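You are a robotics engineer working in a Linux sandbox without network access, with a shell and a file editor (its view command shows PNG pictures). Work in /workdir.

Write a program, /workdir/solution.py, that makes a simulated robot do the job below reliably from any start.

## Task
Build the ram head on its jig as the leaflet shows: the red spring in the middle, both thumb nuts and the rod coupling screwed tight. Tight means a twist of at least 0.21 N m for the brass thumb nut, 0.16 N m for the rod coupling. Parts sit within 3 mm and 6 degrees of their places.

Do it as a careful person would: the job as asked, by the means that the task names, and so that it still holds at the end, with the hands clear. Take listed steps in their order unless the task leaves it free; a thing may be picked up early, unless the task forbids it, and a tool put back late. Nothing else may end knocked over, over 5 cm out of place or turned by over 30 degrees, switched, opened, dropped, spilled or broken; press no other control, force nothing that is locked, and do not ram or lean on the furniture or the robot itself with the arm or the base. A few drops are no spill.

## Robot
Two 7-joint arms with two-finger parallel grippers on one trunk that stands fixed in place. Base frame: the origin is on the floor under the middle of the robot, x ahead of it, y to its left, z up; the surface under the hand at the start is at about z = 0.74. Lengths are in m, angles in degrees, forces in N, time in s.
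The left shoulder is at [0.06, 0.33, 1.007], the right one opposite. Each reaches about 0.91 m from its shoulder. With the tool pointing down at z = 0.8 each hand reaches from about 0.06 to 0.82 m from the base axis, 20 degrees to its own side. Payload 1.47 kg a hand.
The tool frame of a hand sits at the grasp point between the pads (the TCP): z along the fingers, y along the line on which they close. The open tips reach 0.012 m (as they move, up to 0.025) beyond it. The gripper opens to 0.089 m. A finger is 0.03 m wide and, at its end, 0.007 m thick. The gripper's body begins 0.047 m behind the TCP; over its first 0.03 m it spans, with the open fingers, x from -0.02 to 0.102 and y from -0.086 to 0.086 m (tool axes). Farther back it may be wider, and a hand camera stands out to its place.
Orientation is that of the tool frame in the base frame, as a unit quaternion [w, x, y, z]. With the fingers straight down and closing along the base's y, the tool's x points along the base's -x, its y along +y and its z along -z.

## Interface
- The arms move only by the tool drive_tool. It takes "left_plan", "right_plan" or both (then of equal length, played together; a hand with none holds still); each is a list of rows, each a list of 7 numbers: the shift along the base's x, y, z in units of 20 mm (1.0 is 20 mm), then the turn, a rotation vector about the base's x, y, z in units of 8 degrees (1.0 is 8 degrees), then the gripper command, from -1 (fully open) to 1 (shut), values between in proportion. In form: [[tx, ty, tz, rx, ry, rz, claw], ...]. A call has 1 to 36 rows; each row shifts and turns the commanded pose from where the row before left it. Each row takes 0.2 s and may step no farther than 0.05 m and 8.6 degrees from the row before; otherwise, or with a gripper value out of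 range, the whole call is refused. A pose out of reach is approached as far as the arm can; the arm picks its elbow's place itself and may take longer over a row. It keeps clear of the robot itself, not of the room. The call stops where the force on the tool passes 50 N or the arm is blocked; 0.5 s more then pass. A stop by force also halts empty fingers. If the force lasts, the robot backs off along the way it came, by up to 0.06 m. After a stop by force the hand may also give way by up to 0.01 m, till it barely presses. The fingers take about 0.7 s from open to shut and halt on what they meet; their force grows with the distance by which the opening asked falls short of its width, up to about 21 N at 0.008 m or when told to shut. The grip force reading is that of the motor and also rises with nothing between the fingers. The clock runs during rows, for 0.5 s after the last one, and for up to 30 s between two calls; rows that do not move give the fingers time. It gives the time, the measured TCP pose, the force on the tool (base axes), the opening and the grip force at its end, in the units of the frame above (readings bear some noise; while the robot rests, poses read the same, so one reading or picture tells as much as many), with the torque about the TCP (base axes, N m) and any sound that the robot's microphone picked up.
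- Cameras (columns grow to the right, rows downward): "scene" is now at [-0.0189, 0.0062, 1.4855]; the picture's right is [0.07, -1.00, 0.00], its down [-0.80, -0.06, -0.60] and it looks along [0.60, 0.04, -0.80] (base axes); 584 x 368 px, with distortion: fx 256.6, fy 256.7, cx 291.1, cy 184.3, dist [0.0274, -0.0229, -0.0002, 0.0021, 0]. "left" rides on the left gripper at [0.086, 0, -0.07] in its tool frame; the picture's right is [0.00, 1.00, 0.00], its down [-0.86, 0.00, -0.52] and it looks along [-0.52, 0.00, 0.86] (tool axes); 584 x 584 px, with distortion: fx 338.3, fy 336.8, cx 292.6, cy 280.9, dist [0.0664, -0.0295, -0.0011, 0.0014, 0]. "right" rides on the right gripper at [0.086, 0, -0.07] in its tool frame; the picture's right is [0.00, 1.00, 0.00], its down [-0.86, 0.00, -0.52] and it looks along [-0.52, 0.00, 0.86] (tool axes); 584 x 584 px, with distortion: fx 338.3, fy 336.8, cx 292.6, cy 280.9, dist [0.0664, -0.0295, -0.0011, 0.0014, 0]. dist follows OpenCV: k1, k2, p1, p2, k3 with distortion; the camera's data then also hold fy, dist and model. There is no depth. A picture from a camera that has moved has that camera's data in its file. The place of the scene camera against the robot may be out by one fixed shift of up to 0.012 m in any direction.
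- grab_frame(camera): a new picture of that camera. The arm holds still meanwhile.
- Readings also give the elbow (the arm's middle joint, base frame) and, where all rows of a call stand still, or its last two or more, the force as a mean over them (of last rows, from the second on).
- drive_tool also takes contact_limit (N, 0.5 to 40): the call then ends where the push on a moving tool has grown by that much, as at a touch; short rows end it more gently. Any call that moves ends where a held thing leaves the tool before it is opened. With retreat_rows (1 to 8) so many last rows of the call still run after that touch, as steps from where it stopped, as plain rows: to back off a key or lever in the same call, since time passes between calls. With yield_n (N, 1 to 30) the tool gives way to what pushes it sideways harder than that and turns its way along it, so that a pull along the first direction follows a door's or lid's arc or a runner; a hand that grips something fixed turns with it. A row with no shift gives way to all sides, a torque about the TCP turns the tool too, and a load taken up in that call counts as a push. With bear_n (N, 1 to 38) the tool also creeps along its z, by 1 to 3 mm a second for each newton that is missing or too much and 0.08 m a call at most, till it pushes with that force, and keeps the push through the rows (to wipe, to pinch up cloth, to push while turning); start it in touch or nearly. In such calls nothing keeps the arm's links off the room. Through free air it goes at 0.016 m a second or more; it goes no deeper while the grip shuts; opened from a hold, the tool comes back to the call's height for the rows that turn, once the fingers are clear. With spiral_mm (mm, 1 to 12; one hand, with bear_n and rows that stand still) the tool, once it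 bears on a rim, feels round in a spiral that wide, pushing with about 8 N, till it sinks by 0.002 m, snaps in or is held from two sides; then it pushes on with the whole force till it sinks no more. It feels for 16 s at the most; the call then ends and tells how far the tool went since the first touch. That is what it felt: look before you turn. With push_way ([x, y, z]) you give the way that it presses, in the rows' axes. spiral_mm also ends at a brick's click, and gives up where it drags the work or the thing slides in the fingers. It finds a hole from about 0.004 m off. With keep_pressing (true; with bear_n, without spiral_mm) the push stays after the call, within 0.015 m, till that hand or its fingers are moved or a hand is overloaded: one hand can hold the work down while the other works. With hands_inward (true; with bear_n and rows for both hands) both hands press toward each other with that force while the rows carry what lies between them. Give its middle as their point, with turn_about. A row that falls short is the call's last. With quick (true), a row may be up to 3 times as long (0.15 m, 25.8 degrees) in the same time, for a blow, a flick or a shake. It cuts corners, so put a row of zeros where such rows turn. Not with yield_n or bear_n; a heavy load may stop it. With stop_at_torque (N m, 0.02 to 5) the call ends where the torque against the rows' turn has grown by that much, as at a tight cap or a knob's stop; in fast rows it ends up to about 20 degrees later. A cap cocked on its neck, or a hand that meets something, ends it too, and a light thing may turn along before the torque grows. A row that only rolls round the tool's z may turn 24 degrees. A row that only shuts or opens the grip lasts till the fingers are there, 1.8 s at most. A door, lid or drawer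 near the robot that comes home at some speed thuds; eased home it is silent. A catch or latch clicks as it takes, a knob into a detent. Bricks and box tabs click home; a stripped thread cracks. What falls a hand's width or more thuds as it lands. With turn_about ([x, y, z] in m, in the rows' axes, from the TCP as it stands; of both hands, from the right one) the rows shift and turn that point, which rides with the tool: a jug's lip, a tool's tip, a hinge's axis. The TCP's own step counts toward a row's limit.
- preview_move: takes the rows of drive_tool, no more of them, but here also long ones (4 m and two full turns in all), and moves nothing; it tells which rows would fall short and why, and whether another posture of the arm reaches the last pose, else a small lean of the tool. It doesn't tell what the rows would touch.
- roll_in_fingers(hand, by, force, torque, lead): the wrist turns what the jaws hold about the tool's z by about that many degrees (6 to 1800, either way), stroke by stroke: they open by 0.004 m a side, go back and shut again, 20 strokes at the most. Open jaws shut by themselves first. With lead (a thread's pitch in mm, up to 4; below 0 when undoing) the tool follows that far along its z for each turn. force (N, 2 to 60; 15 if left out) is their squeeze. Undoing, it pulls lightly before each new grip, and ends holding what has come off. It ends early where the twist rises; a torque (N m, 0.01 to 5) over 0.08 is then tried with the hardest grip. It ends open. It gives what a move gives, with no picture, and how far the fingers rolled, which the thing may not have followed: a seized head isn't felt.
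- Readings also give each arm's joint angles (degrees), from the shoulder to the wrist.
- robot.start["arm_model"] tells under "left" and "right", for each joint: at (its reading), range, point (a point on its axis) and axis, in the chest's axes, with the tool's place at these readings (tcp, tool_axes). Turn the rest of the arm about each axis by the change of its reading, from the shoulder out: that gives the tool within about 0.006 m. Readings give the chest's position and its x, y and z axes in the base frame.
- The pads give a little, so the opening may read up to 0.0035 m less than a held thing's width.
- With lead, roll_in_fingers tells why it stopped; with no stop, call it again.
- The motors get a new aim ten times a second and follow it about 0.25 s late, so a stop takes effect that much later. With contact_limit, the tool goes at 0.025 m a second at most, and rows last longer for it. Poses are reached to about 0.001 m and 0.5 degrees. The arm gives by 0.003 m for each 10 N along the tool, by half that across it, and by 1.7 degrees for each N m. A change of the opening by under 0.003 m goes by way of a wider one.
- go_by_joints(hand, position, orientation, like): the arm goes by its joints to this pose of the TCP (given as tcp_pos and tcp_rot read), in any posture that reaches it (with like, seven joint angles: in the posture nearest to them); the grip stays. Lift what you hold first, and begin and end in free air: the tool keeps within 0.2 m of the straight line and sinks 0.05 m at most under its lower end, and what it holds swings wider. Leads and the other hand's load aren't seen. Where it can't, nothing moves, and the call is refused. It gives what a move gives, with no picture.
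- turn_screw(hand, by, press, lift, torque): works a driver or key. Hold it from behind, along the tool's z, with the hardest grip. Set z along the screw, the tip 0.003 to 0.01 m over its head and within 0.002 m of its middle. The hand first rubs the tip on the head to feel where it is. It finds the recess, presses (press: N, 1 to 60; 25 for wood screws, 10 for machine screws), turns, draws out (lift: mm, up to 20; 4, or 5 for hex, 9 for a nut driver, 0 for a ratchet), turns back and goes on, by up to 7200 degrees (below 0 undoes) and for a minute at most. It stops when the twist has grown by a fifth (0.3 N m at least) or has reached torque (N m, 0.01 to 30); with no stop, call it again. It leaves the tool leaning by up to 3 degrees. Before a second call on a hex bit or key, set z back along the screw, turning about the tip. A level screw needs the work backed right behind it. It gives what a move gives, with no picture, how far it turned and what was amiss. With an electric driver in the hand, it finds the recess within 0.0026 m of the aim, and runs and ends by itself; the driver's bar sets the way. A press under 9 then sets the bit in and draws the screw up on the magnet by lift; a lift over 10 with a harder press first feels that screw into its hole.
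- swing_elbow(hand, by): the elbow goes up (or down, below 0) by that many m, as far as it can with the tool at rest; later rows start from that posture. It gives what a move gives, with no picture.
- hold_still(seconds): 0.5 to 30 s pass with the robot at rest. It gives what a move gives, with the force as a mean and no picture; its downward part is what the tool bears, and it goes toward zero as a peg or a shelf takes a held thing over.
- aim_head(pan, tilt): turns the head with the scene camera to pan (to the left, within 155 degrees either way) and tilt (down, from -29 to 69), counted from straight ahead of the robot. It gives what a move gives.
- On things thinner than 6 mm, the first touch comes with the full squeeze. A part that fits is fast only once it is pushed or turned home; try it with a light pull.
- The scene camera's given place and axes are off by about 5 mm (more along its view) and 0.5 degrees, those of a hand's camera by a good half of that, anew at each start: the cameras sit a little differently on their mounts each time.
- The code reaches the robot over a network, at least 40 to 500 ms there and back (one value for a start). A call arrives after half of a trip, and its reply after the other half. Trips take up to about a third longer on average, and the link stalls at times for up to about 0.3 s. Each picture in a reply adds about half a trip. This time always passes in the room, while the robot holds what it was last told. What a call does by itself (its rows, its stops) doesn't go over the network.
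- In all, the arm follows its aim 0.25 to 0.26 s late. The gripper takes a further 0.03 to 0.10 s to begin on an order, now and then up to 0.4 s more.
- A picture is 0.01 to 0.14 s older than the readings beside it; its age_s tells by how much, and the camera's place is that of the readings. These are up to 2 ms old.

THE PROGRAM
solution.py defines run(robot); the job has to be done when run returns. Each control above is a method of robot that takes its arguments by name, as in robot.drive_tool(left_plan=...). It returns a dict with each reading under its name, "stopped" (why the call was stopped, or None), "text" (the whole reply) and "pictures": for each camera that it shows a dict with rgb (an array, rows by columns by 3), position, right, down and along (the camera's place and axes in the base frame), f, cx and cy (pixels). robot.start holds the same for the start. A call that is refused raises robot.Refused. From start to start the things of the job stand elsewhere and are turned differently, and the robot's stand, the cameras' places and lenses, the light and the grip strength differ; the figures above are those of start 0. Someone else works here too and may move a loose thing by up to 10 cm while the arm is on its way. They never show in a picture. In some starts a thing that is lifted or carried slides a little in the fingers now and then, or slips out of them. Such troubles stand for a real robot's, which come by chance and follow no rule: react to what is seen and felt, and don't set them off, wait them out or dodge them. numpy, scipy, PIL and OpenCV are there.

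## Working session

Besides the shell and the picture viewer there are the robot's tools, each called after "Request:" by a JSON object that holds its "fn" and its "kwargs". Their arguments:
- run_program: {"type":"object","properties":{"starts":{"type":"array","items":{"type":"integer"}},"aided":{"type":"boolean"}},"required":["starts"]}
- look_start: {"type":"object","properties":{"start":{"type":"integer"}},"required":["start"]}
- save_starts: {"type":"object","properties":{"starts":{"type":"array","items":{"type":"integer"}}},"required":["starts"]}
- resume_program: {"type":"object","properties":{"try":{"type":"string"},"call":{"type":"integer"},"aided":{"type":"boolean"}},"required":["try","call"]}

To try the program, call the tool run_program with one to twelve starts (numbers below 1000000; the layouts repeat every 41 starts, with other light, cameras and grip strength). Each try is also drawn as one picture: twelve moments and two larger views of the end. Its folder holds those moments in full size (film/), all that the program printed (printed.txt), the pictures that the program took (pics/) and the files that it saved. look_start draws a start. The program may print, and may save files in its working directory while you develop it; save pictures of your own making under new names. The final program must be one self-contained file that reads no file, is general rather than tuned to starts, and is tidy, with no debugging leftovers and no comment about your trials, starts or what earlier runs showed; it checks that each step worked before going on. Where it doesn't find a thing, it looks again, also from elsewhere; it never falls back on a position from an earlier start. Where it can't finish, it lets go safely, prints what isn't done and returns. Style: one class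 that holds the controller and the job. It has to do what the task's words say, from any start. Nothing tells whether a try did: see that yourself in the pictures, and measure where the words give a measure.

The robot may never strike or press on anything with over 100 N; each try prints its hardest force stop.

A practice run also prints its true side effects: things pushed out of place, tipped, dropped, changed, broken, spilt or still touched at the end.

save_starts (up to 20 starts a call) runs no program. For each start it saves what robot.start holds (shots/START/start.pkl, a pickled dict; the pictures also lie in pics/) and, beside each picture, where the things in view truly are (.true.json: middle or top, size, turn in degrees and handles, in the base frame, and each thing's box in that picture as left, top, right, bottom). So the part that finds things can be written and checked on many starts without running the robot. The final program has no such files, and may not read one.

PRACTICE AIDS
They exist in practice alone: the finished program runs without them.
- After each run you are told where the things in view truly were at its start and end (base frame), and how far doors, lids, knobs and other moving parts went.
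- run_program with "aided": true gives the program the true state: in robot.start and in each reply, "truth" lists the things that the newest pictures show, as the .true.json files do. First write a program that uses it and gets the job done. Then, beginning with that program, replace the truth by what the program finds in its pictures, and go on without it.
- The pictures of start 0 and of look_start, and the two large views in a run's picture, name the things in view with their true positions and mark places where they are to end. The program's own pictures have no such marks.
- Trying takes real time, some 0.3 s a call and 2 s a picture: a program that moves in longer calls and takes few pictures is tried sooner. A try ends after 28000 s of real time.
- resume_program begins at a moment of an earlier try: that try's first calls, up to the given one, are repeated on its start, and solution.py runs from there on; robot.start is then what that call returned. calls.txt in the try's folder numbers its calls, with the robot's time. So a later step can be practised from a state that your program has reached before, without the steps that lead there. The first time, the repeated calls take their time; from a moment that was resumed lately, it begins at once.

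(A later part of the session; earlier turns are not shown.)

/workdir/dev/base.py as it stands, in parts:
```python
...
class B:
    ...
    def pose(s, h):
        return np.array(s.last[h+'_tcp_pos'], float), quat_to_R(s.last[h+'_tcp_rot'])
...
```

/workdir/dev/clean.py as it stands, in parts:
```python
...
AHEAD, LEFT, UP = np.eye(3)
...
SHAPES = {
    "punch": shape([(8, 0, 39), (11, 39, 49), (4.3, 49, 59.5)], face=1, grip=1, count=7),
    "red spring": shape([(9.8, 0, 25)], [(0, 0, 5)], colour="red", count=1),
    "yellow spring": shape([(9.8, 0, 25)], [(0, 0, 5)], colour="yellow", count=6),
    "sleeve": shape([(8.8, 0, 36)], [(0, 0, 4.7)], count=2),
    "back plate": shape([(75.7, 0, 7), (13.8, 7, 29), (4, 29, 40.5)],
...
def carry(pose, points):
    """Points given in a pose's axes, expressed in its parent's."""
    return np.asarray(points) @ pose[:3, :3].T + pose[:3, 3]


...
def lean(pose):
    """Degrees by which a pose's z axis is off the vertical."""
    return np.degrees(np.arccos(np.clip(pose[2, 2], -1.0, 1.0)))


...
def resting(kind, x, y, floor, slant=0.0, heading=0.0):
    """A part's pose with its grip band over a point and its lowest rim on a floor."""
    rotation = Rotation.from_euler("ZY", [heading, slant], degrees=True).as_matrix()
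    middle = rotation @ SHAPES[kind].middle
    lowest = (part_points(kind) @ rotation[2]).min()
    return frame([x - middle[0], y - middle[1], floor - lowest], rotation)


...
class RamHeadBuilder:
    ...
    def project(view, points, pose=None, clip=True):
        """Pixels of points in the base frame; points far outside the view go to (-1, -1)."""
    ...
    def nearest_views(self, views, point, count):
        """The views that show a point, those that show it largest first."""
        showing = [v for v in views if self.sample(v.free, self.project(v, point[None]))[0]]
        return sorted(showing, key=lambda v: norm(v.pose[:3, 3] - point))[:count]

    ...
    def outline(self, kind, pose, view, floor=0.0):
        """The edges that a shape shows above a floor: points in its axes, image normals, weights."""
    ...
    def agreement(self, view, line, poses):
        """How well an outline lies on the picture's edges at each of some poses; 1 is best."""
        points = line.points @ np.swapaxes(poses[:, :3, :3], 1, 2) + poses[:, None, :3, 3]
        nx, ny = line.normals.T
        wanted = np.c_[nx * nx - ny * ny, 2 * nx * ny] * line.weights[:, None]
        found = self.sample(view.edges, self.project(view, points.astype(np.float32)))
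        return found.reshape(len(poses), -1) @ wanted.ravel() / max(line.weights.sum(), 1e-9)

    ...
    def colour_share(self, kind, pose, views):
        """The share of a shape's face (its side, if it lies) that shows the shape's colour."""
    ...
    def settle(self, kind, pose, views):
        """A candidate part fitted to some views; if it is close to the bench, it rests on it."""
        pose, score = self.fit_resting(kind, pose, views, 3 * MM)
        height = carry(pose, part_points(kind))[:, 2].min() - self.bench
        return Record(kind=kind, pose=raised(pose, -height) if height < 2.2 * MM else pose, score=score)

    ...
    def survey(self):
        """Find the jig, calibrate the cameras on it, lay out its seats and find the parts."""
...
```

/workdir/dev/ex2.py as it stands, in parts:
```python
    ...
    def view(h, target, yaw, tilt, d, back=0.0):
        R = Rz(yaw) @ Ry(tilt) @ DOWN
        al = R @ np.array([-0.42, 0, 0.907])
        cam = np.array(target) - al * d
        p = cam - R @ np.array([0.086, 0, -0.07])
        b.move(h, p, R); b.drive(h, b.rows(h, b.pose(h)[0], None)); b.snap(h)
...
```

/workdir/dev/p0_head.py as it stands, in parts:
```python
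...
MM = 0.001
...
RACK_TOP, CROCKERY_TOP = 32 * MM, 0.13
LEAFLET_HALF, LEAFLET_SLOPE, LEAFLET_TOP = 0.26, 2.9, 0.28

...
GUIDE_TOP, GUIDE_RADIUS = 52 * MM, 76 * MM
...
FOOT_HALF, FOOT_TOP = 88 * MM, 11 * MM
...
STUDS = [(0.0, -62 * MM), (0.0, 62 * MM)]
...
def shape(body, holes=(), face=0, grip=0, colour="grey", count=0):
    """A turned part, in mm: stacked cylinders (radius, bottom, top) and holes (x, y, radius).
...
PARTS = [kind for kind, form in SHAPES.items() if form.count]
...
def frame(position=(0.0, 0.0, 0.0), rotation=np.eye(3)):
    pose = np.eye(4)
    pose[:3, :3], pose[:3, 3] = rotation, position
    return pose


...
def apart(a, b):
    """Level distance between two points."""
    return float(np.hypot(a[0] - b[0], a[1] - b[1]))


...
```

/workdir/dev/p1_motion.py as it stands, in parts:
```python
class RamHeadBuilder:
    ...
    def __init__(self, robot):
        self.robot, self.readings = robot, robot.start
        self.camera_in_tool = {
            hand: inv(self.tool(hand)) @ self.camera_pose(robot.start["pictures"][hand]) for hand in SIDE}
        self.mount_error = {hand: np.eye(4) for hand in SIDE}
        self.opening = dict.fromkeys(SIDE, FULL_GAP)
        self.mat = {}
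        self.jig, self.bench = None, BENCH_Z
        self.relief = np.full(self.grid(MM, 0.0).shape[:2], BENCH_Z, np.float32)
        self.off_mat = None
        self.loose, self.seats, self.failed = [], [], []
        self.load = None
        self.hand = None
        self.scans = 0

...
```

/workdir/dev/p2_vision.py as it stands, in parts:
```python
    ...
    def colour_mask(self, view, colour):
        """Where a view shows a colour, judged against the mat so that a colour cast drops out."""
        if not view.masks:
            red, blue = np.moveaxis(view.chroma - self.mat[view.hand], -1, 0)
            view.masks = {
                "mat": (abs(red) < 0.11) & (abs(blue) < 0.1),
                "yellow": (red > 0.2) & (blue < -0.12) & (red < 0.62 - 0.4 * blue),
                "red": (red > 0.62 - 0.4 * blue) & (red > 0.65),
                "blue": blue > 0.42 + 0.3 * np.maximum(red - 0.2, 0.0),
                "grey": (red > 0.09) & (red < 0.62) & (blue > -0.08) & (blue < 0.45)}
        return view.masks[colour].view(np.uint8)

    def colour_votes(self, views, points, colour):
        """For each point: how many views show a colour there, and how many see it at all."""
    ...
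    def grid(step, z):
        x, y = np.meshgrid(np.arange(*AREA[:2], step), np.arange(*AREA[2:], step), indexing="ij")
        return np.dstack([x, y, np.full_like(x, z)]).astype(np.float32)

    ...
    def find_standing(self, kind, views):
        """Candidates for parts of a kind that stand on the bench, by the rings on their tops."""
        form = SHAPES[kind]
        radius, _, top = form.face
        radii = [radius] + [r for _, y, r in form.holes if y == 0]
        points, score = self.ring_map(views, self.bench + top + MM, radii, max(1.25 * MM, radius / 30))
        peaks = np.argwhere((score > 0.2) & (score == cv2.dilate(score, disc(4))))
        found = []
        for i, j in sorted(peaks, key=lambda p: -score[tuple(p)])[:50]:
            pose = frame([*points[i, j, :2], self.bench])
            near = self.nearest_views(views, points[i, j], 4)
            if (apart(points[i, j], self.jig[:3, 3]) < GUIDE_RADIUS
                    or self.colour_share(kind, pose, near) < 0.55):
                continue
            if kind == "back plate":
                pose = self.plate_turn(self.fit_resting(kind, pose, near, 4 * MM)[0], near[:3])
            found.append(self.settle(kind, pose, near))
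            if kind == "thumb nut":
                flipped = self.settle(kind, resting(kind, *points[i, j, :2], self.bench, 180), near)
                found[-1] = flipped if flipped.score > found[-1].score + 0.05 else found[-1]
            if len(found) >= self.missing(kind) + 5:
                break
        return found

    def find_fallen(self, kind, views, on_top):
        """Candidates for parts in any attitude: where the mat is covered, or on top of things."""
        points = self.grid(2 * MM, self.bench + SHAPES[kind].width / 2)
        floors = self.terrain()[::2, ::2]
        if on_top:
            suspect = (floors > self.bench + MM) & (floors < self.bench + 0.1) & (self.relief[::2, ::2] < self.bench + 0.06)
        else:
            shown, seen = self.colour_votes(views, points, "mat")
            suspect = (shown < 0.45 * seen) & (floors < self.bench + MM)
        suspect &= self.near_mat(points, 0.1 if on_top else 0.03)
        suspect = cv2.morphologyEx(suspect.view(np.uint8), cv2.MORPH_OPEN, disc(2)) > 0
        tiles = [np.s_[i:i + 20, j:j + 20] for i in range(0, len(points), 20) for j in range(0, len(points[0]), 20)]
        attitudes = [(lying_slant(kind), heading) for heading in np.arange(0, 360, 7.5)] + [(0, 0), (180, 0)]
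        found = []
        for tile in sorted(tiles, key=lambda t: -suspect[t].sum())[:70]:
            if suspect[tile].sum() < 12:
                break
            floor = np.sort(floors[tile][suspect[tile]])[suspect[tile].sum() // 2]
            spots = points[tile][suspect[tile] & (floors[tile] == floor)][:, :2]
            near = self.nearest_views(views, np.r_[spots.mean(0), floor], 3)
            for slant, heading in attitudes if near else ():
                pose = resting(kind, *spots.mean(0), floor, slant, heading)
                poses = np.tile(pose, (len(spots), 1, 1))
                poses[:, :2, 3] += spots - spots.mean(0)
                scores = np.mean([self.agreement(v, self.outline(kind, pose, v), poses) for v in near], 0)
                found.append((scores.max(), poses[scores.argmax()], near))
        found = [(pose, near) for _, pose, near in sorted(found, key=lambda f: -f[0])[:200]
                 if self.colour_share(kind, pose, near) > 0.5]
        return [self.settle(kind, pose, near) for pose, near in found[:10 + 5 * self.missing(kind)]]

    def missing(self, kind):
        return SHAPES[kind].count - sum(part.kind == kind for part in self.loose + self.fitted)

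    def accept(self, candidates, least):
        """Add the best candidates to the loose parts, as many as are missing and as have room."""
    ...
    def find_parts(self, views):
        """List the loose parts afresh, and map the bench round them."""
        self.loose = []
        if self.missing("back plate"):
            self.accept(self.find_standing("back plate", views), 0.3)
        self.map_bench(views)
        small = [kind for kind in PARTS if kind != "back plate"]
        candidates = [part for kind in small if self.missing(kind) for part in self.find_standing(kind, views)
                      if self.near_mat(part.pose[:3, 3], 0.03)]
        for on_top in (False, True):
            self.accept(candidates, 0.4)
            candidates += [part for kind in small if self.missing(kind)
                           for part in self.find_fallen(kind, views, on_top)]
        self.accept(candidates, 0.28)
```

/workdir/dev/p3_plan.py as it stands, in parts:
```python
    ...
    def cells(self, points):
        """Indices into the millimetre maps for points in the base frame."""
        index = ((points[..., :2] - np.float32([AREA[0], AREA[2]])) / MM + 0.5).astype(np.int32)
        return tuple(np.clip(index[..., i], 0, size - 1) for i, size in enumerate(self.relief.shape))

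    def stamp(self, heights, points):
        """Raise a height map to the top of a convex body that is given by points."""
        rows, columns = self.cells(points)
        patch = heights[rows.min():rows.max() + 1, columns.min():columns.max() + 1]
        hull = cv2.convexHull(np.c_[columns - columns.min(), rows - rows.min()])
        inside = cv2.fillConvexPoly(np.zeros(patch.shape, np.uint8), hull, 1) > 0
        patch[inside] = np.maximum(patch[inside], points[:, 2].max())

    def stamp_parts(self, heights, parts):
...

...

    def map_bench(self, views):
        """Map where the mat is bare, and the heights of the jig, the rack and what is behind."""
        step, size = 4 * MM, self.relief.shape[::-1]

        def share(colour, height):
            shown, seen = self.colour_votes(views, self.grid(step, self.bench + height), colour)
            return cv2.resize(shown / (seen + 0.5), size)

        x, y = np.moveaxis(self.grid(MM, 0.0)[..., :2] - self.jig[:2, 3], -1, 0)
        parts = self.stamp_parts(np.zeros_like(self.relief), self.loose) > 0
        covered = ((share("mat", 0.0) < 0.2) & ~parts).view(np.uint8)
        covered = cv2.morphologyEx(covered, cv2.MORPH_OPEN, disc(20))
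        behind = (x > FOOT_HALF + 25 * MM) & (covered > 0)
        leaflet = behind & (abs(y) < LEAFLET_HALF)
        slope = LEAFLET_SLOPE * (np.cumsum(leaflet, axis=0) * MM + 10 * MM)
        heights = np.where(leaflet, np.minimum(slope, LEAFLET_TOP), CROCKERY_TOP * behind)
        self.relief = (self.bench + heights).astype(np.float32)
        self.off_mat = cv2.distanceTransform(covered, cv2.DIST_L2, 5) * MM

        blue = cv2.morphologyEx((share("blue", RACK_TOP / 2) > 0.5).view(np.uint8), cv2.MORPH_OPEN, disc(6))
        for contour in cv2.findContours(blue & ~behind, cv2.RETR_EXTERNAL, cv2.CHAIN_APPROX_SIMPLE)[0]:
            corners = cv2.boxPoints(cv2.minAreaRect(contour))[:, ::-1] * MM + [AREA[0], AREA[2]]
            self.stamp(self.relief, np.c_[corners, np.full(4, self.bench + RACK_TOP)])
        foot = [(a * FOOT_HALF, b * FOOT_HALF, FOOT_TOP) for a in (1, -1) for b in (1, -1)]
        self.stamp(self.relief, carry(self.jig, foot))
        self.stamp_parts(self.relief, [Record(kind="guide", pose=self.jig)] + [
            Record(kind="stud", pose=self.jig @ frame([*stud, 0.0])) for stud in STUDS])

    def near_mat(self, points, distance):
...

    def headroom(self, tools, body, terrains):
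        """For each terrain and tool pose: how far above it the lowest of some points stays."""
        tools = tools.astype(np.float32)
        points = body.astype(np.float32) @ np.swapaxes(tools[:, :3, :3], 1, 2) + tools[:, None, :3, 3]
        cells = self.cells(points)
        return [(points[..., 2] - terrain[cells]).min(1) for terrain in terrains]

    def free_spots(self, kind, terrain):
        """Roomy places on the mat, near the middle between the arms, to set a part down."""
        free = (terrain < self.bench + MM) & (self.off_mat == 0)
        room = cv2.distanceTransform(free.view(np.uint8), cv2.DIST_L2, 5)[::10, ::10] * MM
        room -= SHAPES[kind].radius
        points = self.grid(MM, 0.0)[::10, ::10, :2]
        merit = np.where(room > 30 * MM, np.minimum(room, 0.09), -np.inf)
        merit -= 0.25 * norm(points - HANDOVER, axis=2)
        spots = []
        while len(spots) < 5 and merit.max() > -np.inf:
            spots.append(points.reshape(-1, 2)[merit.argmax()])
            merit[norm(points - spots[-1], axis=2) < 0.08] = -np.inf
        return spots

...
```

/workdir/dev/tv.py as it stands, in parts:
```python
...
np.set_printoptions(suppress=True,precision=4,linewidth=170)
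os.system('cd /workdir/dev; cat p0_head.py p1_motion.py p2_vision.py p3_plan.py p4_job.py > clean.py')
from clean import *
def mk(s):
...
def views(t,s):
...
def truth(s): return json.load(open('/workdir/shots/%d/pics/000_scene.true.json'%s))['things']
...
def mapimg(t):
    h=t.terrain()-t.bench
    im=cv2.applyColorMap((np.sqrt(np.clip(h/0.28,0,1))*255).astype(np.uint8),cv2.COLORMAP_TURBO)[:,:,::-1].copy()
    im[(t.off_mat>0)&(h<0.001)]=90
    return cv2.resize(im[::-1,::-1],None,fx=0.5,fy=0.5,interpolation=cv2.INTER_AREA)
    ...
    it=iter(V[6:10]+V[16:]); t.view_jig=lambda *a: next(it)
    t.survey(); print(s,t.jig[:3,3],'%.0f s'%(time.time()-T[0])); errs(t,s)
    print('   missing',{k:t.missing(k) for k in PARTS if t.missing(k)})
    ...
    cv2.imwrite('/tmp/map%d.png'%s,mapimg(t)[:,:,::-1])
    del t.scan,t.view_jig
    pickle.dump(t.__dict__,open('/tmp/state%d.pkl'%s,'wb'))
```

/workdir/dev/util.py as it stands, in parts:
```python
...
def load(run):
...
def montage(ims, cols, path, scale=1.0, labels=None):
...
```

```bash
cd /workdir/dev; cat > t2.py <<'EOF'
from tv import *
montage([cv2.imread('/tmp/map%d.png'%s)[:,:,::-1] for s in (2,7,8,14,15,18)],2,'/tmp/maps.png',1.0,labels=[2,7,8,14,15,18])
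def state(s):
    t=mk(s); t.__dict__.update(pickle.load(open('/tmp/state%d.pkl'%s,'rb'))); return t
def overlay(t,v,kind,pose,half=45,k=3,draw=True):
    c=t.project(v,carry(pose,[SHAPES[kind].height/2*UP]))[0]
    M=np.float32([[k,0,-k*(c[0]-half)],[0,k,-k*(c[1]-half)]])
    im=cv2.warpAffine(v.rgb,M,(2*half*k,2*half*k),flags=cv2.INTER_CUBIC)
    if draw:
        for p in t.project(v,carry(pose,t.outline(kind,pose,v).points)): cv2.circle(im,tuple(np.rint(M@[*p,1]).astype(int)),1,(255,0,255),-1)
    return im
if __name__=='__main__':
  ims=[];L=[]
  for s in (2,14,15,18):
    t=state(s); V=views(t,s)
    p=[p for p in t.loose if lean(p.pose)>45]
    if p: pose=p[0].pose
    else: pose=t.settle('punch',resting('punch',0.654,0.177,t.bench,85.6,-86),t.nearest_views(V,np.array([0.654,0.177,0.75]),3)).pose
    print(s,carry(pose,0.03*UP),pose[:3,2],[x for x in truth(s) if x['tilt']>30])
    for v in t.nearest_views(V,pose[:3,3],6):
        ims.append(overlay(t,v,'punch',pose)); L.append('%.2f %.2f'%(t.agreement(v,t.outline('punch',pose,v),pose[None])[0],t.colour_share('punch',pose,[v])))
    while len(ims)%6: ims.append(ims[-1]*0); L.append('')
  montage(ims,6,'/tmp/ly.png',1.0,L)
EOF
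python3 t2.py
```

```text
2 [0.6529 0.1924 0.7498] [ 0.1299 -0.9885  0.0767] [{'name': 'ram punch', 'centre': [0.653, 0.191, 0.75], 'size': [0.022, 0.022, 0.06], 'yaw': 29.0, 'tilt': 85, 'foot_top_z': [0.735, 0.765], 'box': [233, 179, 249, 186]}]
14 [0.1866 0.4441 0.7507] [-0.0218  0.9968  0.0767] [{'name': 'ram punch', 'centre': [0.552, 0.091, 0.75], 'size': [0.022, 0.022, 0.06], 'yaw': 156.0, 'tilt': 85, 'foot_top_z': [0.735, 0.765], 'box': [270, 178, 286, 184]}]
15 [ 0.1698 -0.4834  0.7501] [-0.0071  0.997   0.0767] [{'name': 'ram punch', 'centre': [0.518, 0.038, 0.75], 'size': [0.022, 0.022, 0.06], 'yaw': -4.0, 'tilt': 85, 'foot_top_z': [0.732, 0.768], 'box': [254, 182, 275, 190]}]
18 [ 0.1922 -0.4445  0.7551] [-0.0111 -0.997   0.0767] [{'name': 'ram punch', 'centre': [0.487, -0.097, 0.75], 'size': [0.022, 0.022, 0.06], 'yaw': 94.0, 'tilt': 85, 'foot_top_z': [0.732, 0.768], 'box': [297, 185, 305, 199]}]
```

View /tmp/maps.png

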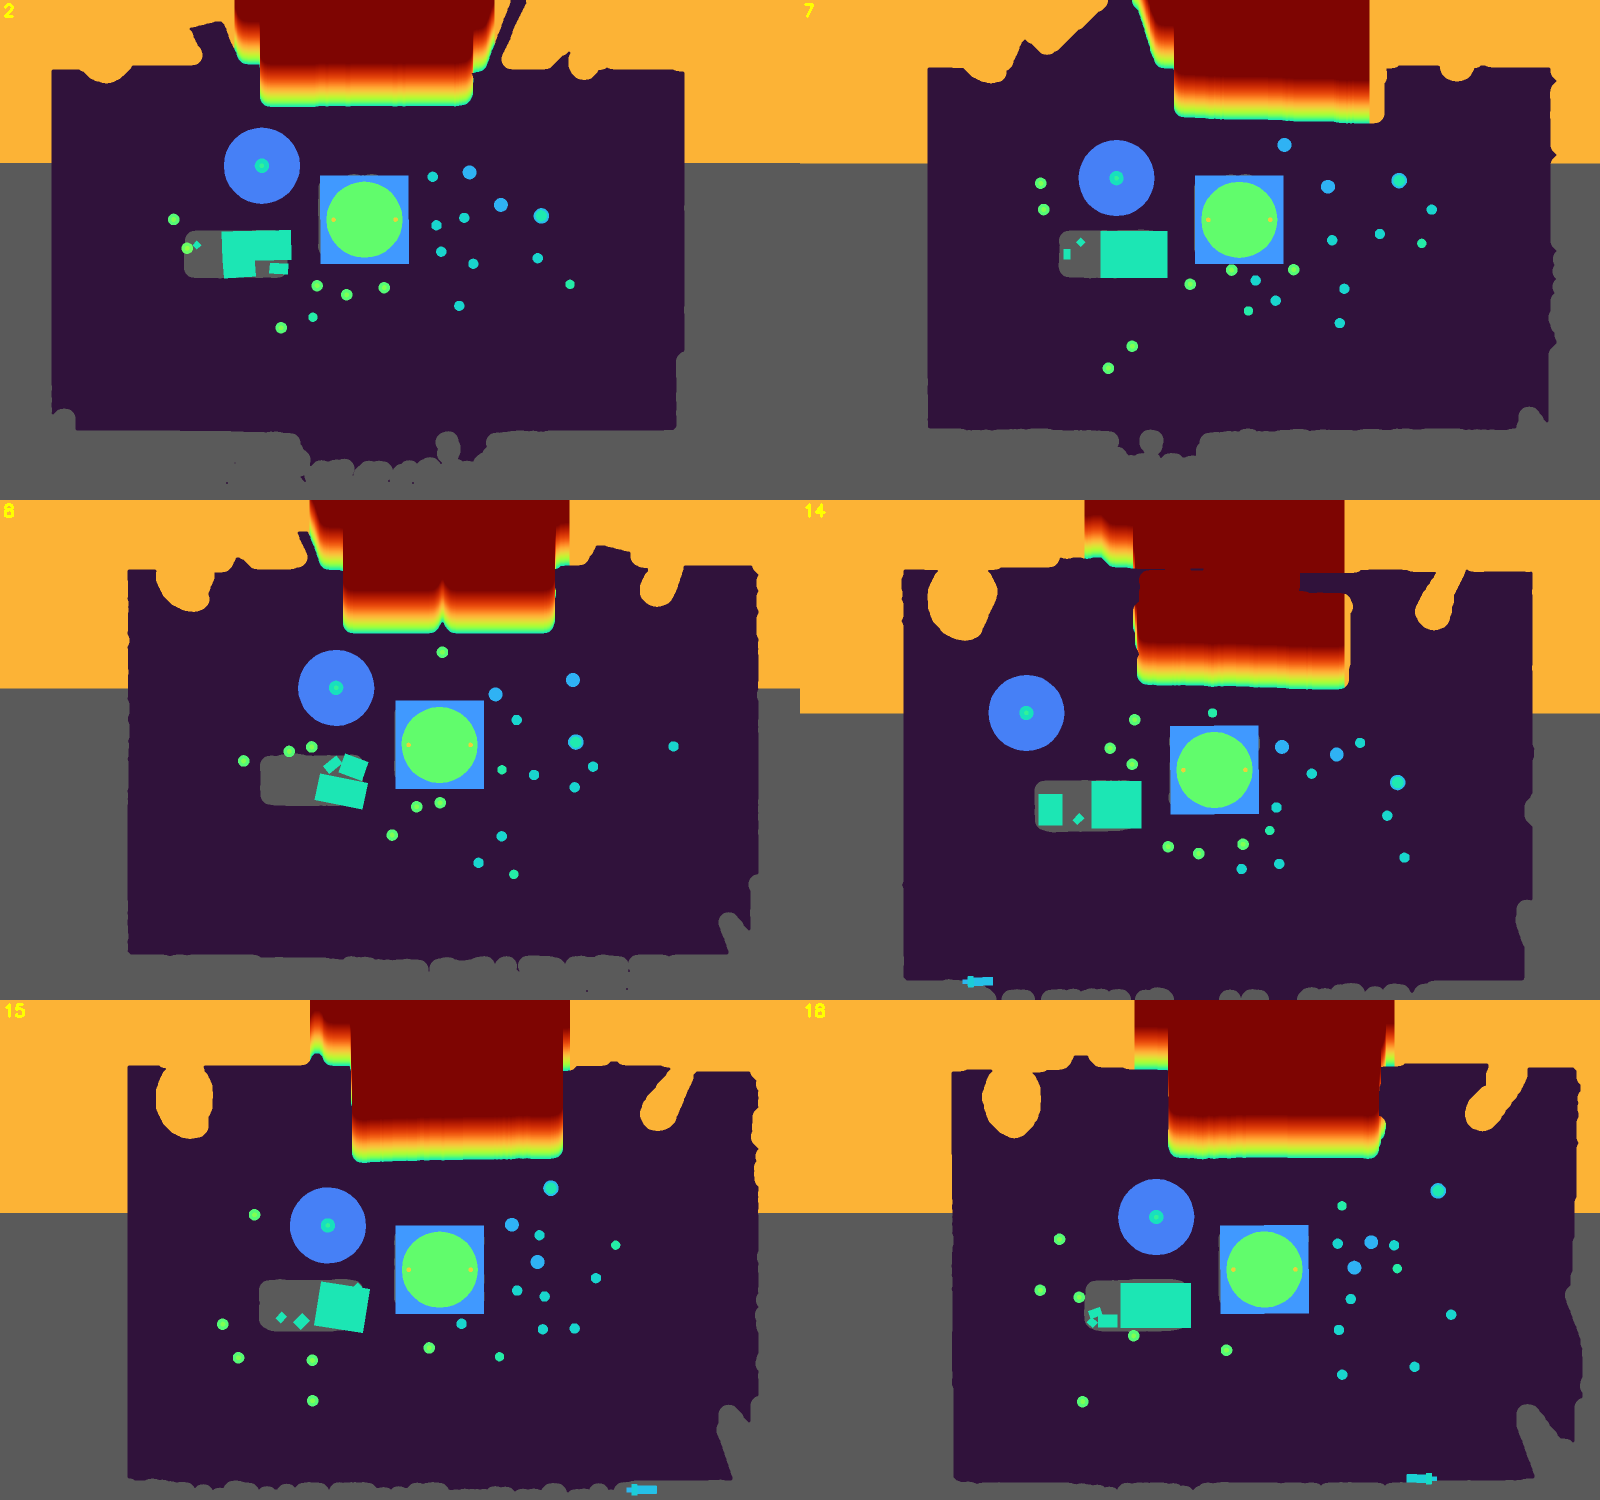

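View /tmp/ly.png

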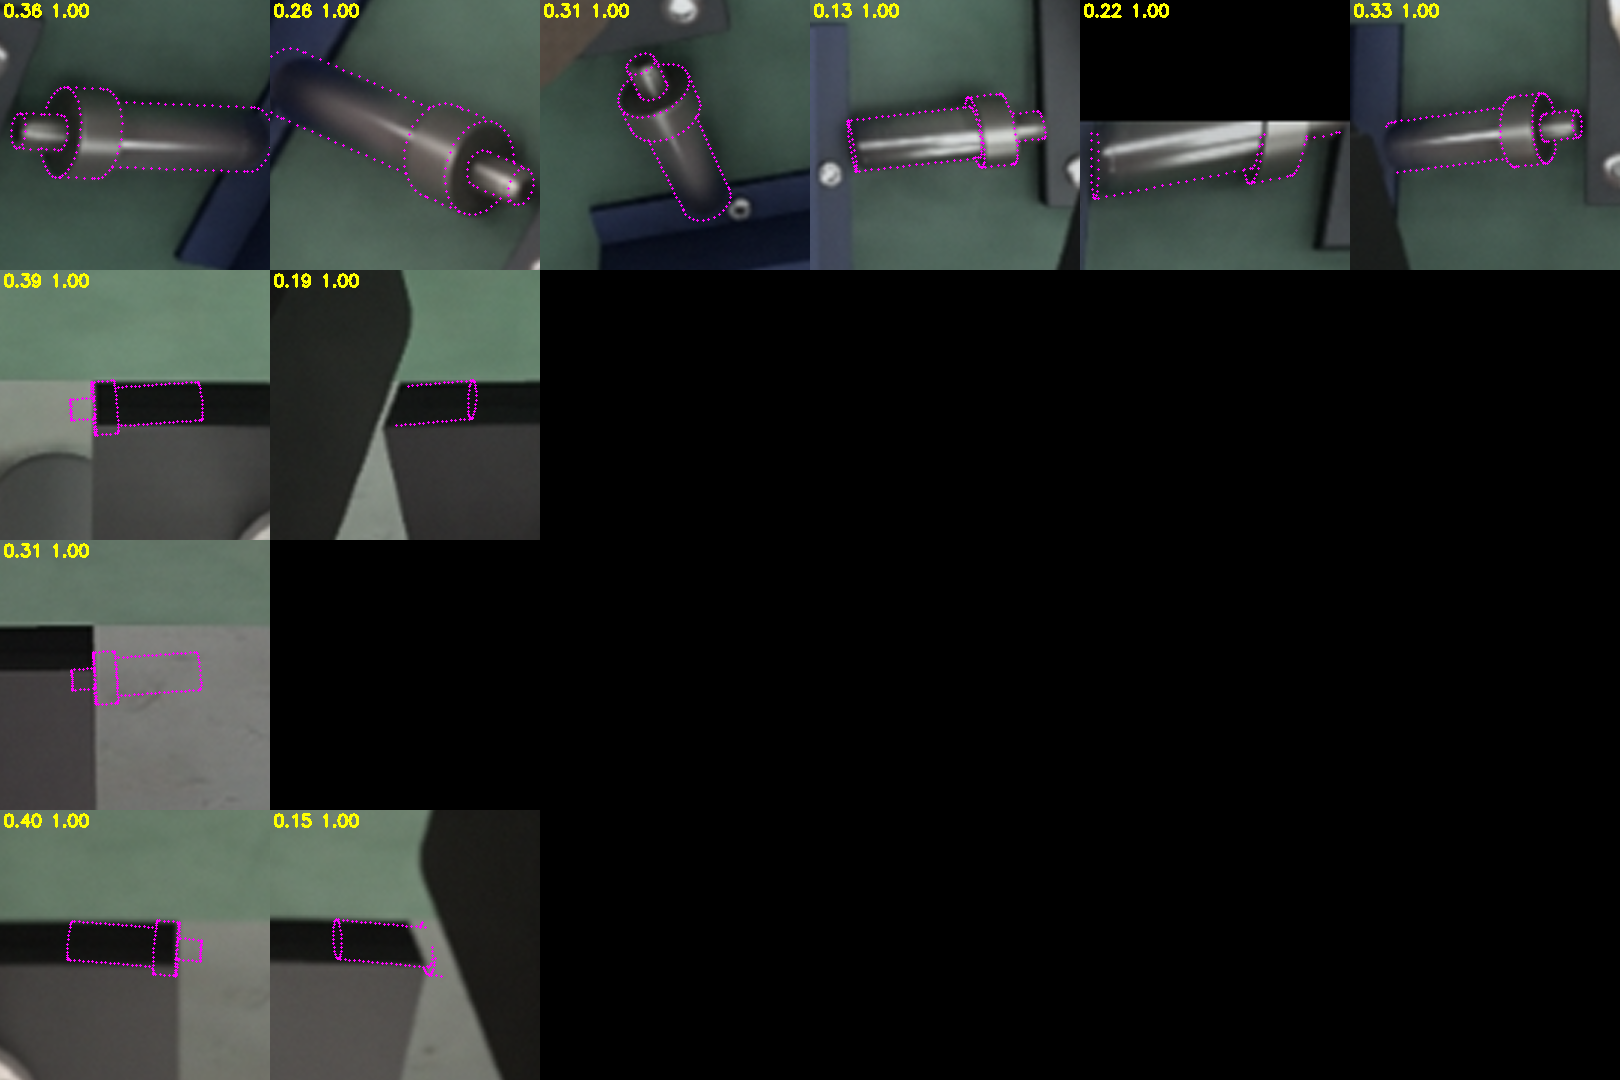

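```bash
cd /workdir/dev; python3 - <<'EOF'
s=open('p3_plan.py').read()
i=s.index("    def map_bench"); j=s.index("    def headroom")
s=s[:i]+'''    def map_bench(self, views):
        """Map the mat and the heights of what covers it: jig, rack, leaflet and crockery."""
        shown, seen = self.colour_votes(views, self.grid(4 * MM, self.bench), "mat")
        covered = cv2.resize(shown / (seen + 0.5), self.relief.shape[::-1]) < 0.2
        jig = np.zeros_like(self.relief)
        self.stamp(jig, carry(self.jig, [(a * FOOT_HALF, b * FOOT_HALF, FOOT_TOP) for a in (1, -1) for b in (1, -1)]))
        self.stamp_parts(jig, [Record(kind="guide", pose=self.jig)]
                         + [Record(kind="stud", pose=self.jig @ frame([*stud, 0.0])) for stud in STUDS])
        covered &= self.stamp_parts(jig.copy(), self.loose) == 0
        covered = cv2.morphologyEx(covered.view(np.uint8), cv2.MORPH_OPEN, np.ones((41, 41))) > 0
        x, y = np.moveaxis(self.grid(MM, 0.0)[..., :2] - self.jig[:2, 3], -1, 0)
        behind = covered & (x > FOOT_HALF + 25 * MM)
        leaflet = behind & (abs(y) < LEAFLET_HALF)
        slope = np.minimum(LEAFLET_SLOPE * (np.cumsum(leaflet, axis=0) + 10) * MM, LEAFLET_TOP)
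        heights = np.select([leaflet, behind, covered], [slope, CROCKERY_TOP, RACK_TOP])
        self.relief = np.maximum(self.bench + heights, jig).astype(np.float32)
        beyond = ~ndimage.binary_fill_holes(~covered) & ~behind
        self.on_mat = (cv2.dilate(beyond.view(np.uint8), np.ones((61, 61))) == 0) & ~behind

'''+s[j:]
s=s.replace("& (self.off_mat == 0)\n","& self.on_mat\n")
open('p3_plan.py','w').write(s)
s=open('p0_head.py').read()
s=s.replace("LEAFLET_HALF, LEAFLET_SLOPE, LEAFLET_TOP = 0.26,","LEAFLET_HALF, LEAFLET_SLOPE, LEAFLET_TOP = 0.31,")
open('p0_head.py','w').write(s)
s=open('p1_motion.py').read()
s=s.replace("self.off_mat = None","self.on_mat = np.ones(self.relief.shape, bool)")
open('p1_motion.py','w').write(s)
s=open('p2_vision.py').read()
s=s.replace('''            "blue": blue > 0.42 + 0.3 * np.maximum(red - 0.2, 0.0),
''','').replace('''                "blue": blue > 0.42 + 0.3 * np.maximum(red - 0.2, 0.0),
''','')
s=s.replace('''                "red": (red > 0.62 - 0.4 * blue) & (red > 0.65),
                    "grey"''','''                "red": (red > 0.62 - 0.4 * blue) & (red > 0.65),
                "grey"''')
s=s.replace('''            suspect = (floors > self.bench + MM) & (floors < self.bench + 0.1) & (self.relief[::2, ::2] < self.bench + 0.06)
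''','''            suspect = floors > self.bench + MM
''')
s=s.replace('''        suspect &= self.near_mat(points, 0.1 if on_top else 0.03)
''','''        suspect &= self.on_mat[::2, ::2]
''')
s=s.replace('''            if (apart(points[i, j], self.jig[:3, 3]) < GUIDE_RADIUS
                    or''','''            if (apart(points[i, j], self.jig[:3, 3]) < GUIDE_RADIUS or not self.on_mat[self.cells(points[i, j])]
                    or''')
i=s.index("        self.loose = []\n        if self.missing(\"back plate\")")
s=s[:i]+'''        self.loose = []
        self.on_mat[:] = True
        if self.missing("back plate"):
            self.accept(self.find_standing("back plate", views), 0.3)
        self.map_bench(views)
        small = [kind for kind in PARTS if kind != "back plate"]
        found = [part for kind in small if self.missing(kind) for part in self.find_standing(kind, views)]
        self.accept(found, 0.33)
        found += [part for kind in small if self.missing(kind) for part in self.find_fallen(kind, views, False)]
        self.accept(found, 0.17)
        self.accept([part for kind in small if self.missing(kind) for part in self.find_fallen(kind, views, True)], 0.3)
'''
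open('p2_vision.py','w').write(s)
s=open('tv.py').read()
s=s.replace("im[(t.off_mat>0)&(h<0.001)]=90","im[~t.on_mat]//=2")
s=s.replace("    t.survey();","""    def acc(c,least,f=t.accept):
        f(c,least)
        if least!=0.4: print('   rej',least,[(x.kind[:6],round(x.score,2),round(lean(x.pose)),carry(x.pose,0.03*UP)[:2].round(3).tolist()) for x in sorted(c,key=lambda c:-c.score) if not any(x is p for p in t.loose) and (lean(x.pose)>45 or not any(apart(x.pose[:3,3],p.pose[:3,3])<0.015 for p in t.loose))][:7])
    t.accept=acc
    t.survey();""").replace("del t.scan,","del t.accept,t.scan,")
open('tv.py','w').write(s)
EOF
grep -n -A7 'view.masks = {' p2_vision.py
(python3 tv.py 2 7 14 > /tmp/a.txt 2>&1 &  python3 tv.py 8 15 18 > /tmp/b.txt 2>&1; wait); cat /tmp/a.txt /tmp/b.txt; python3 t2.py
```

```text
88:            view.masks = {
89-                "mat": (abs(red) < 0.11) & (abs(blue) < 0.1),
90-                "yellow": (red > 0.2) & (blue < -0.12) & (red < 0.62 - 0.4 * blue),
91-                "red": (red > 0.62 - 0.4 * blue) & (red > 0.65),
92-                "grey": (red > 0.09) & (red < 0.62) & (blue > -0.08) & (blue < 0.45)}
93-        return view.masks[colour].view(np.uint8)
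94-
95-    def colour_votes(self, views, points, colour):
   rej 0.3 [('back p', 0.19, 0, [0.966, -0.635]), ('back p', 0.18, 0, [0.958, -0.628]), ('back p', 0.18, 0, [0.946, -0.65]), ('back p', 0.17, 0, [0.957, -0.656]), ('back p', 0.15, 0, [0.948, -0.683])]
   rej 0.33 [('thumb ', 0.28, 180, [0.714, -0.134]), ('thumb ', 0.26, 180, [0.698, -0.076]), ('punch', 0.14, 0, [0.319, -0.079]), ('punch', 0.13, 0, [0.321, 0.099]), ('punch', 0.13, 0, [0.284, 0.098]), ('punch', 0.11, 0, [0.321, 0.608]), ('punch', 0.07, 0, [0.322, -0.101])]
   rej 0.17 [('punch', 0.36, 86, [0.653, 0.192]), ('punch', 0.36, 86, [0.653, 0.192]), ('punch', 0.35, 86, [0.285, 0.069]), ('punch', 0.3, 86, [0.286, 0.106]), ('punch', 0.3, 86, [0.286, 0.106]), ('thumb ', 0.28, 180, [0.714, -0.134]), ('punch', 0.27, 86, [0.265, 0.106])]
   rej 0.3 []
2 [0.7102 0.0704 0.7395] 119 s
   err mean [-0.04 -0.04 -0.29] rms [0.58 1.13 0.44] max [1.3 1.6 0.7]
   missing {}
   accepted {'punch': [(0.6,), (0.55,), (0.52,), (0.49,), (0.46,), (0.45,), (0.36, 86)], 'red spring': [(0.8,)], 'yellow spring': [(0.81,), (0.78,), (0.77,), (0.75,), (0.74,), (0.73,)], 'sleeve': [(0.7,), (0.62,)], 'back plate': [(0.69,)], 'thumb nut': [(0.71,), (0.69,)], 'coupling': [(0.45,)]}
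   rej 0.3 [('back p', 0.14, 0, [0.976, -0.108]), ('back p', 0.12, 0, [0.976, -0.062]), ('back p', 0.07, 0, [0.973, -0.307]), ('back p', 0.07, 0, [0.979, 0.009]), ('back p', 0.06, 0, [0.981, -0.029])]
   rej 0.33 [('punch', 0.14, 0, [0.322, 0.079]), ('punch', 0.14, 0, [0.322, -0.075]), ('punch', 0.12, 0, [0.288, 0.097])]
   rej 0.17 [('punch', 0.14, 0, [0.322, 0.079]), ('punch', 0.14, 0, [0.322, -0.075]), ('punch', 0.12, 0, [0.288, 0.097])]
   rej 0.3 []
7 [ 0.7099 -0.0793  0.7406] 92 s
   err mean [0.27 0.64 0.7 ] rms [0.37 0.75 0.78] max [0.7 1.3 1.1]
   missing {}
   accepted {'punch': [(0.59,), (0.57,), (0.54,), (0.52,), (0.52,), (0.52,), (0.51,)], 'red spring': [(0.82,)], 'yellow spring': [(0.82,), (0.81,), (0.81,), (0.81,), (0.8,), (0.78,)], 'sleeve': [(0.73,), (0.65,)], 'back plate': [(0.67,)], 'thumb nut': [(0.68,), (0.64,)], 'coupling': [(0.52,)]}
   rej 0.3 [('back p', 0.16, 0, [0.919, 0.461]), ('back p', 0.14, 0, [0.936, 0.483]), ('back p', 0.08, 0, [0.897, -0.722]), ('back p', 0.06, 0, [0.956, -0.475]), ('back p', 0.06, 0, [0.956, 0.68])]
   rej 0.33 [('thumb ', 0.35, 180, [0.516, -0.375]), ('thumb ', 0.26, 180, [0.536, -0.156]), ('thumb ', 0.25, 180, [0.416, -0.163]), ('sleeve', 0.21, 0, [0.662, 0.193]), ('coupli', 0.16, 0, [0.771, -0.276]), ('sleeve', 0.14, 0, [0.972, -0.518]), ('punch', 0.13, 0, [0.767, -0.265])]
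   rej 0.17 [('thumb ', 0.35, 180, [0.516, -0.375]), ('punch', 0.31, 86, [0.552, 0.091]), ('thumb ', 0.26, 180, [0.536, -0.156]), ('thumb ', 0.25, 180, [0.416, -0.163]), ('sleeve', 0.21, 0, [0.662, 0.193]), ('coupli', 0.16, 0, [0.771, -0.276]), ('punch', 0.15, 86, [0.188, 0.338])]
   rej 0.3 []
14 [ 0.6095 -0.0295  0.7404] 113 s
   err mean [-0.04  0.14  0.58] rms [0.58 0.59 0.68] max [1.4 1.  0.9]
   missing {}
   accepted {'punch': [(0.55,), (0.51,), (0.49,), (0.49,), (0.45,), (0.44,), (0.31, 86)], 'red spring': [(0.83,)], 'yellow spring': [(0.83,), (0.82,), (0.81,), (0.78,), (0.75,), (0.72,)], 'sleeve': [(0.63,), (0.59,)], 'back plate': [(0.58,)], 'thumb nut': [(0.72,), (0.63,)], 'coupling': [(0.52,)]}
   rej 0.3 [('back p', 0.17, 0, [0.977, 0.418]), ('back p', 0.08, 0, [0.982, -0.275])]
   rej 0.33 [('thumb ', 0.35, 180, [0.573, -0.349]), ('sleeve', 0.17, 0, [0.805, 0.541]), ('coupli', 0.16, 0, [0.825, 0.54]), ('punch', 0.16, 0, [0.826, -0.714]), ('sleeve', 0.16, 0, [0.829, 0.541]), ('yellow', 0.14, 0, [0.659, -0.529]), ('punch', 0.08, 0, [0.267, -0.355])]
   rej 0.17 [('thumb ', 0.35, 180, [0.573, -0.349]), ('sleeve', 0.17, 0, [0.805, 0.541]), ('coupli', 0.16, 0, [0.825, 0.54]), ('punch', 0.16, 0, [0.826, -0.714]), ('sleeve', 0.16, 0, [0.829, 0.541]), ('yellow', 0.14, 0, [0.659, -0.529]), ('punch', 0.08, 0, [0.267, -0.355])]
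   rej 0.3 []
8 [ 0.6596 -0.0796  0.7405] 87 s
   err mean [-0.2   0.48  0.65] rms [0.3  0.66 0.74] max [0.5 1.4 1. ]
   missing {}
   accepted {'punch': [(0.56,), (0.56,), (0.53,), (0.5,), (0.5,), (0.46,), (0.46,)], 'red spring': [(0.82,)], 'yellow spring': [(0.82,), (0.8,), (0.8,), (0.8,), (0.79,), (0.76,)], 'sleeve': [(0.67,), (0.61,)], 'back plate': [(0.67,)], 'thumb nut': [(0.69,), (0.67,)], 'coupling': [(0.51,)]}
   rej 0.3 [('back p', 0.15, 0, [0.924, 0.412]), ('back p', 0.14, 0, [0.941, 0.43]), ('back p', 0.13, 0, [0.94, 0.397]), ('back p', 0.09, 0, [0.961, -0.526]), ('back p', 0.06, 0, [0.948, -0.54])]
   rej 0.33 [('thumb ', 0.24, 180, [0.555, -0.293]), ('coupli', 0.15, 0, [0.518, 0.154]), ('sleeve', 0.15, 0, [0.816, 0.542]), ('coupli', 0.15, 0, [0.568, 0.198]), ('sleeve', 0.13, 0, [0.797, 0.542]), ('coupli', 0.12, 0, [0.567, 0.154]), ('punch', 0.11, 0, [0.78, -0.708])]
   rej 0.17 [('punch', 0.26, 86, [1.041, 0.166]), ('punch', 0.26, 86, [1.041, 0.166]), ('punch', 0.25, 86, [1.034, 0.172]), ('punch', 0.25, 86, [1.041, 0.166]), ('thumb ', 0.24, 180, [0.555, -0.293]), ('punch', 0.24, 86, [1.035, 0.173]), ('punch', 0.24, 86, [1.043, 0.167])]
   rej 0.3 []
15 [ 0.6102 -0.0801  0.7398] 99 s
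   err mean [ 0.31  0.04 -0.01] rms [0.67 0.79 0.34] max [1.9 1.7 0.4]
   missing {}
   accepted {'punch': [(0.57,), (0.51,), (0.5,), (0.48,), (0.43,), (0.42,), (0.35, 86)], 'red spring': [(0.84,)], 'yellow spring': [(0.81,), (0.8,), (0.8,), (0.77,), (0.72,), (0.72,)], 'sleeve': [(0.68,), (0.62,)], 'back plate': [(0.61,)], 'thumb nut': [(0.66,), (0.66,)], 'coupling': [(0.52,)]}
   rej 0.3 [('back p', 0.16, 0, [0.922, 0.368]), ('back p', 0.15, 0, [0.939, 0.378]), ('back p', 0.1, 0, [0.957, -0.59]), ('back p', 0.08, 0, [0.962, 0.583])]
   rej 0.33 [('thumb ', 0.31, 180, [0.488, -0.281]), ('thumb ', 0.27, 180, [0.551, -0.306]), ('coupli', 0.18, 0, [0.974, -0.554]), ('punch', 0.15, 0, [0.962, -0.544]), ('coupli', 0.14, 0, [0.566, 0.193])]
   rej 0.17 [('thumb ', 0.31, 180, [0.488, -0.281]), ('thumb ', 0.27, 180, [0.551, -0.306]), ('punch', 0.2, 86, [0.984, -0.751]), ('punch', 0.19, 86, [0.486, -0.1]), ('coupli', 0.18, 0, [0.974, -0.554]), ('punch', 0.16, 86, [0.946, -0.368]), ('punch', 0.16, 86, [0.896, -0.573])]
   rej 0.3 []
18 [ 0.6105 -0.1295  0.7403] 93 s
   err mean [0.58 0.1  0.42] rms [1.2  0.58 0.55] max [1.9 1.  0.8]
   missing {}
   accepted {'punch': [(0.48,), (0.47,), (0.46,), (0.4,), (0.37,), (0.35,), (0.24, 86)], 'red spring': [(0.71,)], 'yellow spring': [(0.82,), (0.81,), (0.8,), (0.8,), (0.79,), (0.71,)], 'sleeve': [(0.68,), (0.66,)], 'back plate': [(0.54,)], 'thumb nut': [(0.74,), (0.63,)], 'coupling': [(0.49,)]}
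2 [0.6529 0.1924 0.7498] [ 0.1301 -0.9885  0.0767] [{'name': 'ram punch', 'centre': [0.653, 0.191, 0.75], 'size': [0.022, 0.022, 0.06], 'yaw': 29.0, 'tilt': 85, 'foot_top_z': [0.735, 0.765], 'box': [233, 179, 249, 186]}]
14 [0.5523 0.0908 0.7507] [-0.0395 -0.9963  0.0767] [{'name': 'ram punch', 'centre': [0.552, 0.091, 0.75], 'size': [0.022, 0.022, 0.06], 'yaw': 156.0, 'tilt': 85, 'foot_top_z': [0.735, 0.765], 'box': [270, 178, 286, 184]}]
15 [0.5183 0.0395 0.7501] [ 0.0448 -0.996   0.0767] [{'name': 'ram punch', 'centre': [0.518, 0.038, 0.75], 'size': [0.022, 0.022, 0.06], 'yaw': -4.0, 'tilt': 85, 'foot_top_z': [0.732, 0.768], 'box': [254, 182, 275, 190]}]
18 [ 0.9845 -0.7531  0.7506] [ 0.9967 -0.0279  0.0767] [{'name': 'ram punch', 'centre': [0.487, -0.097, 0.75], 'size': [0.022, 0.022, 0.06], 'yaw': 94.0, 'tilt': 85, 'foot_top_z': [0.732, 0.768], 'box': [297, 185, 305, 199]}]
```

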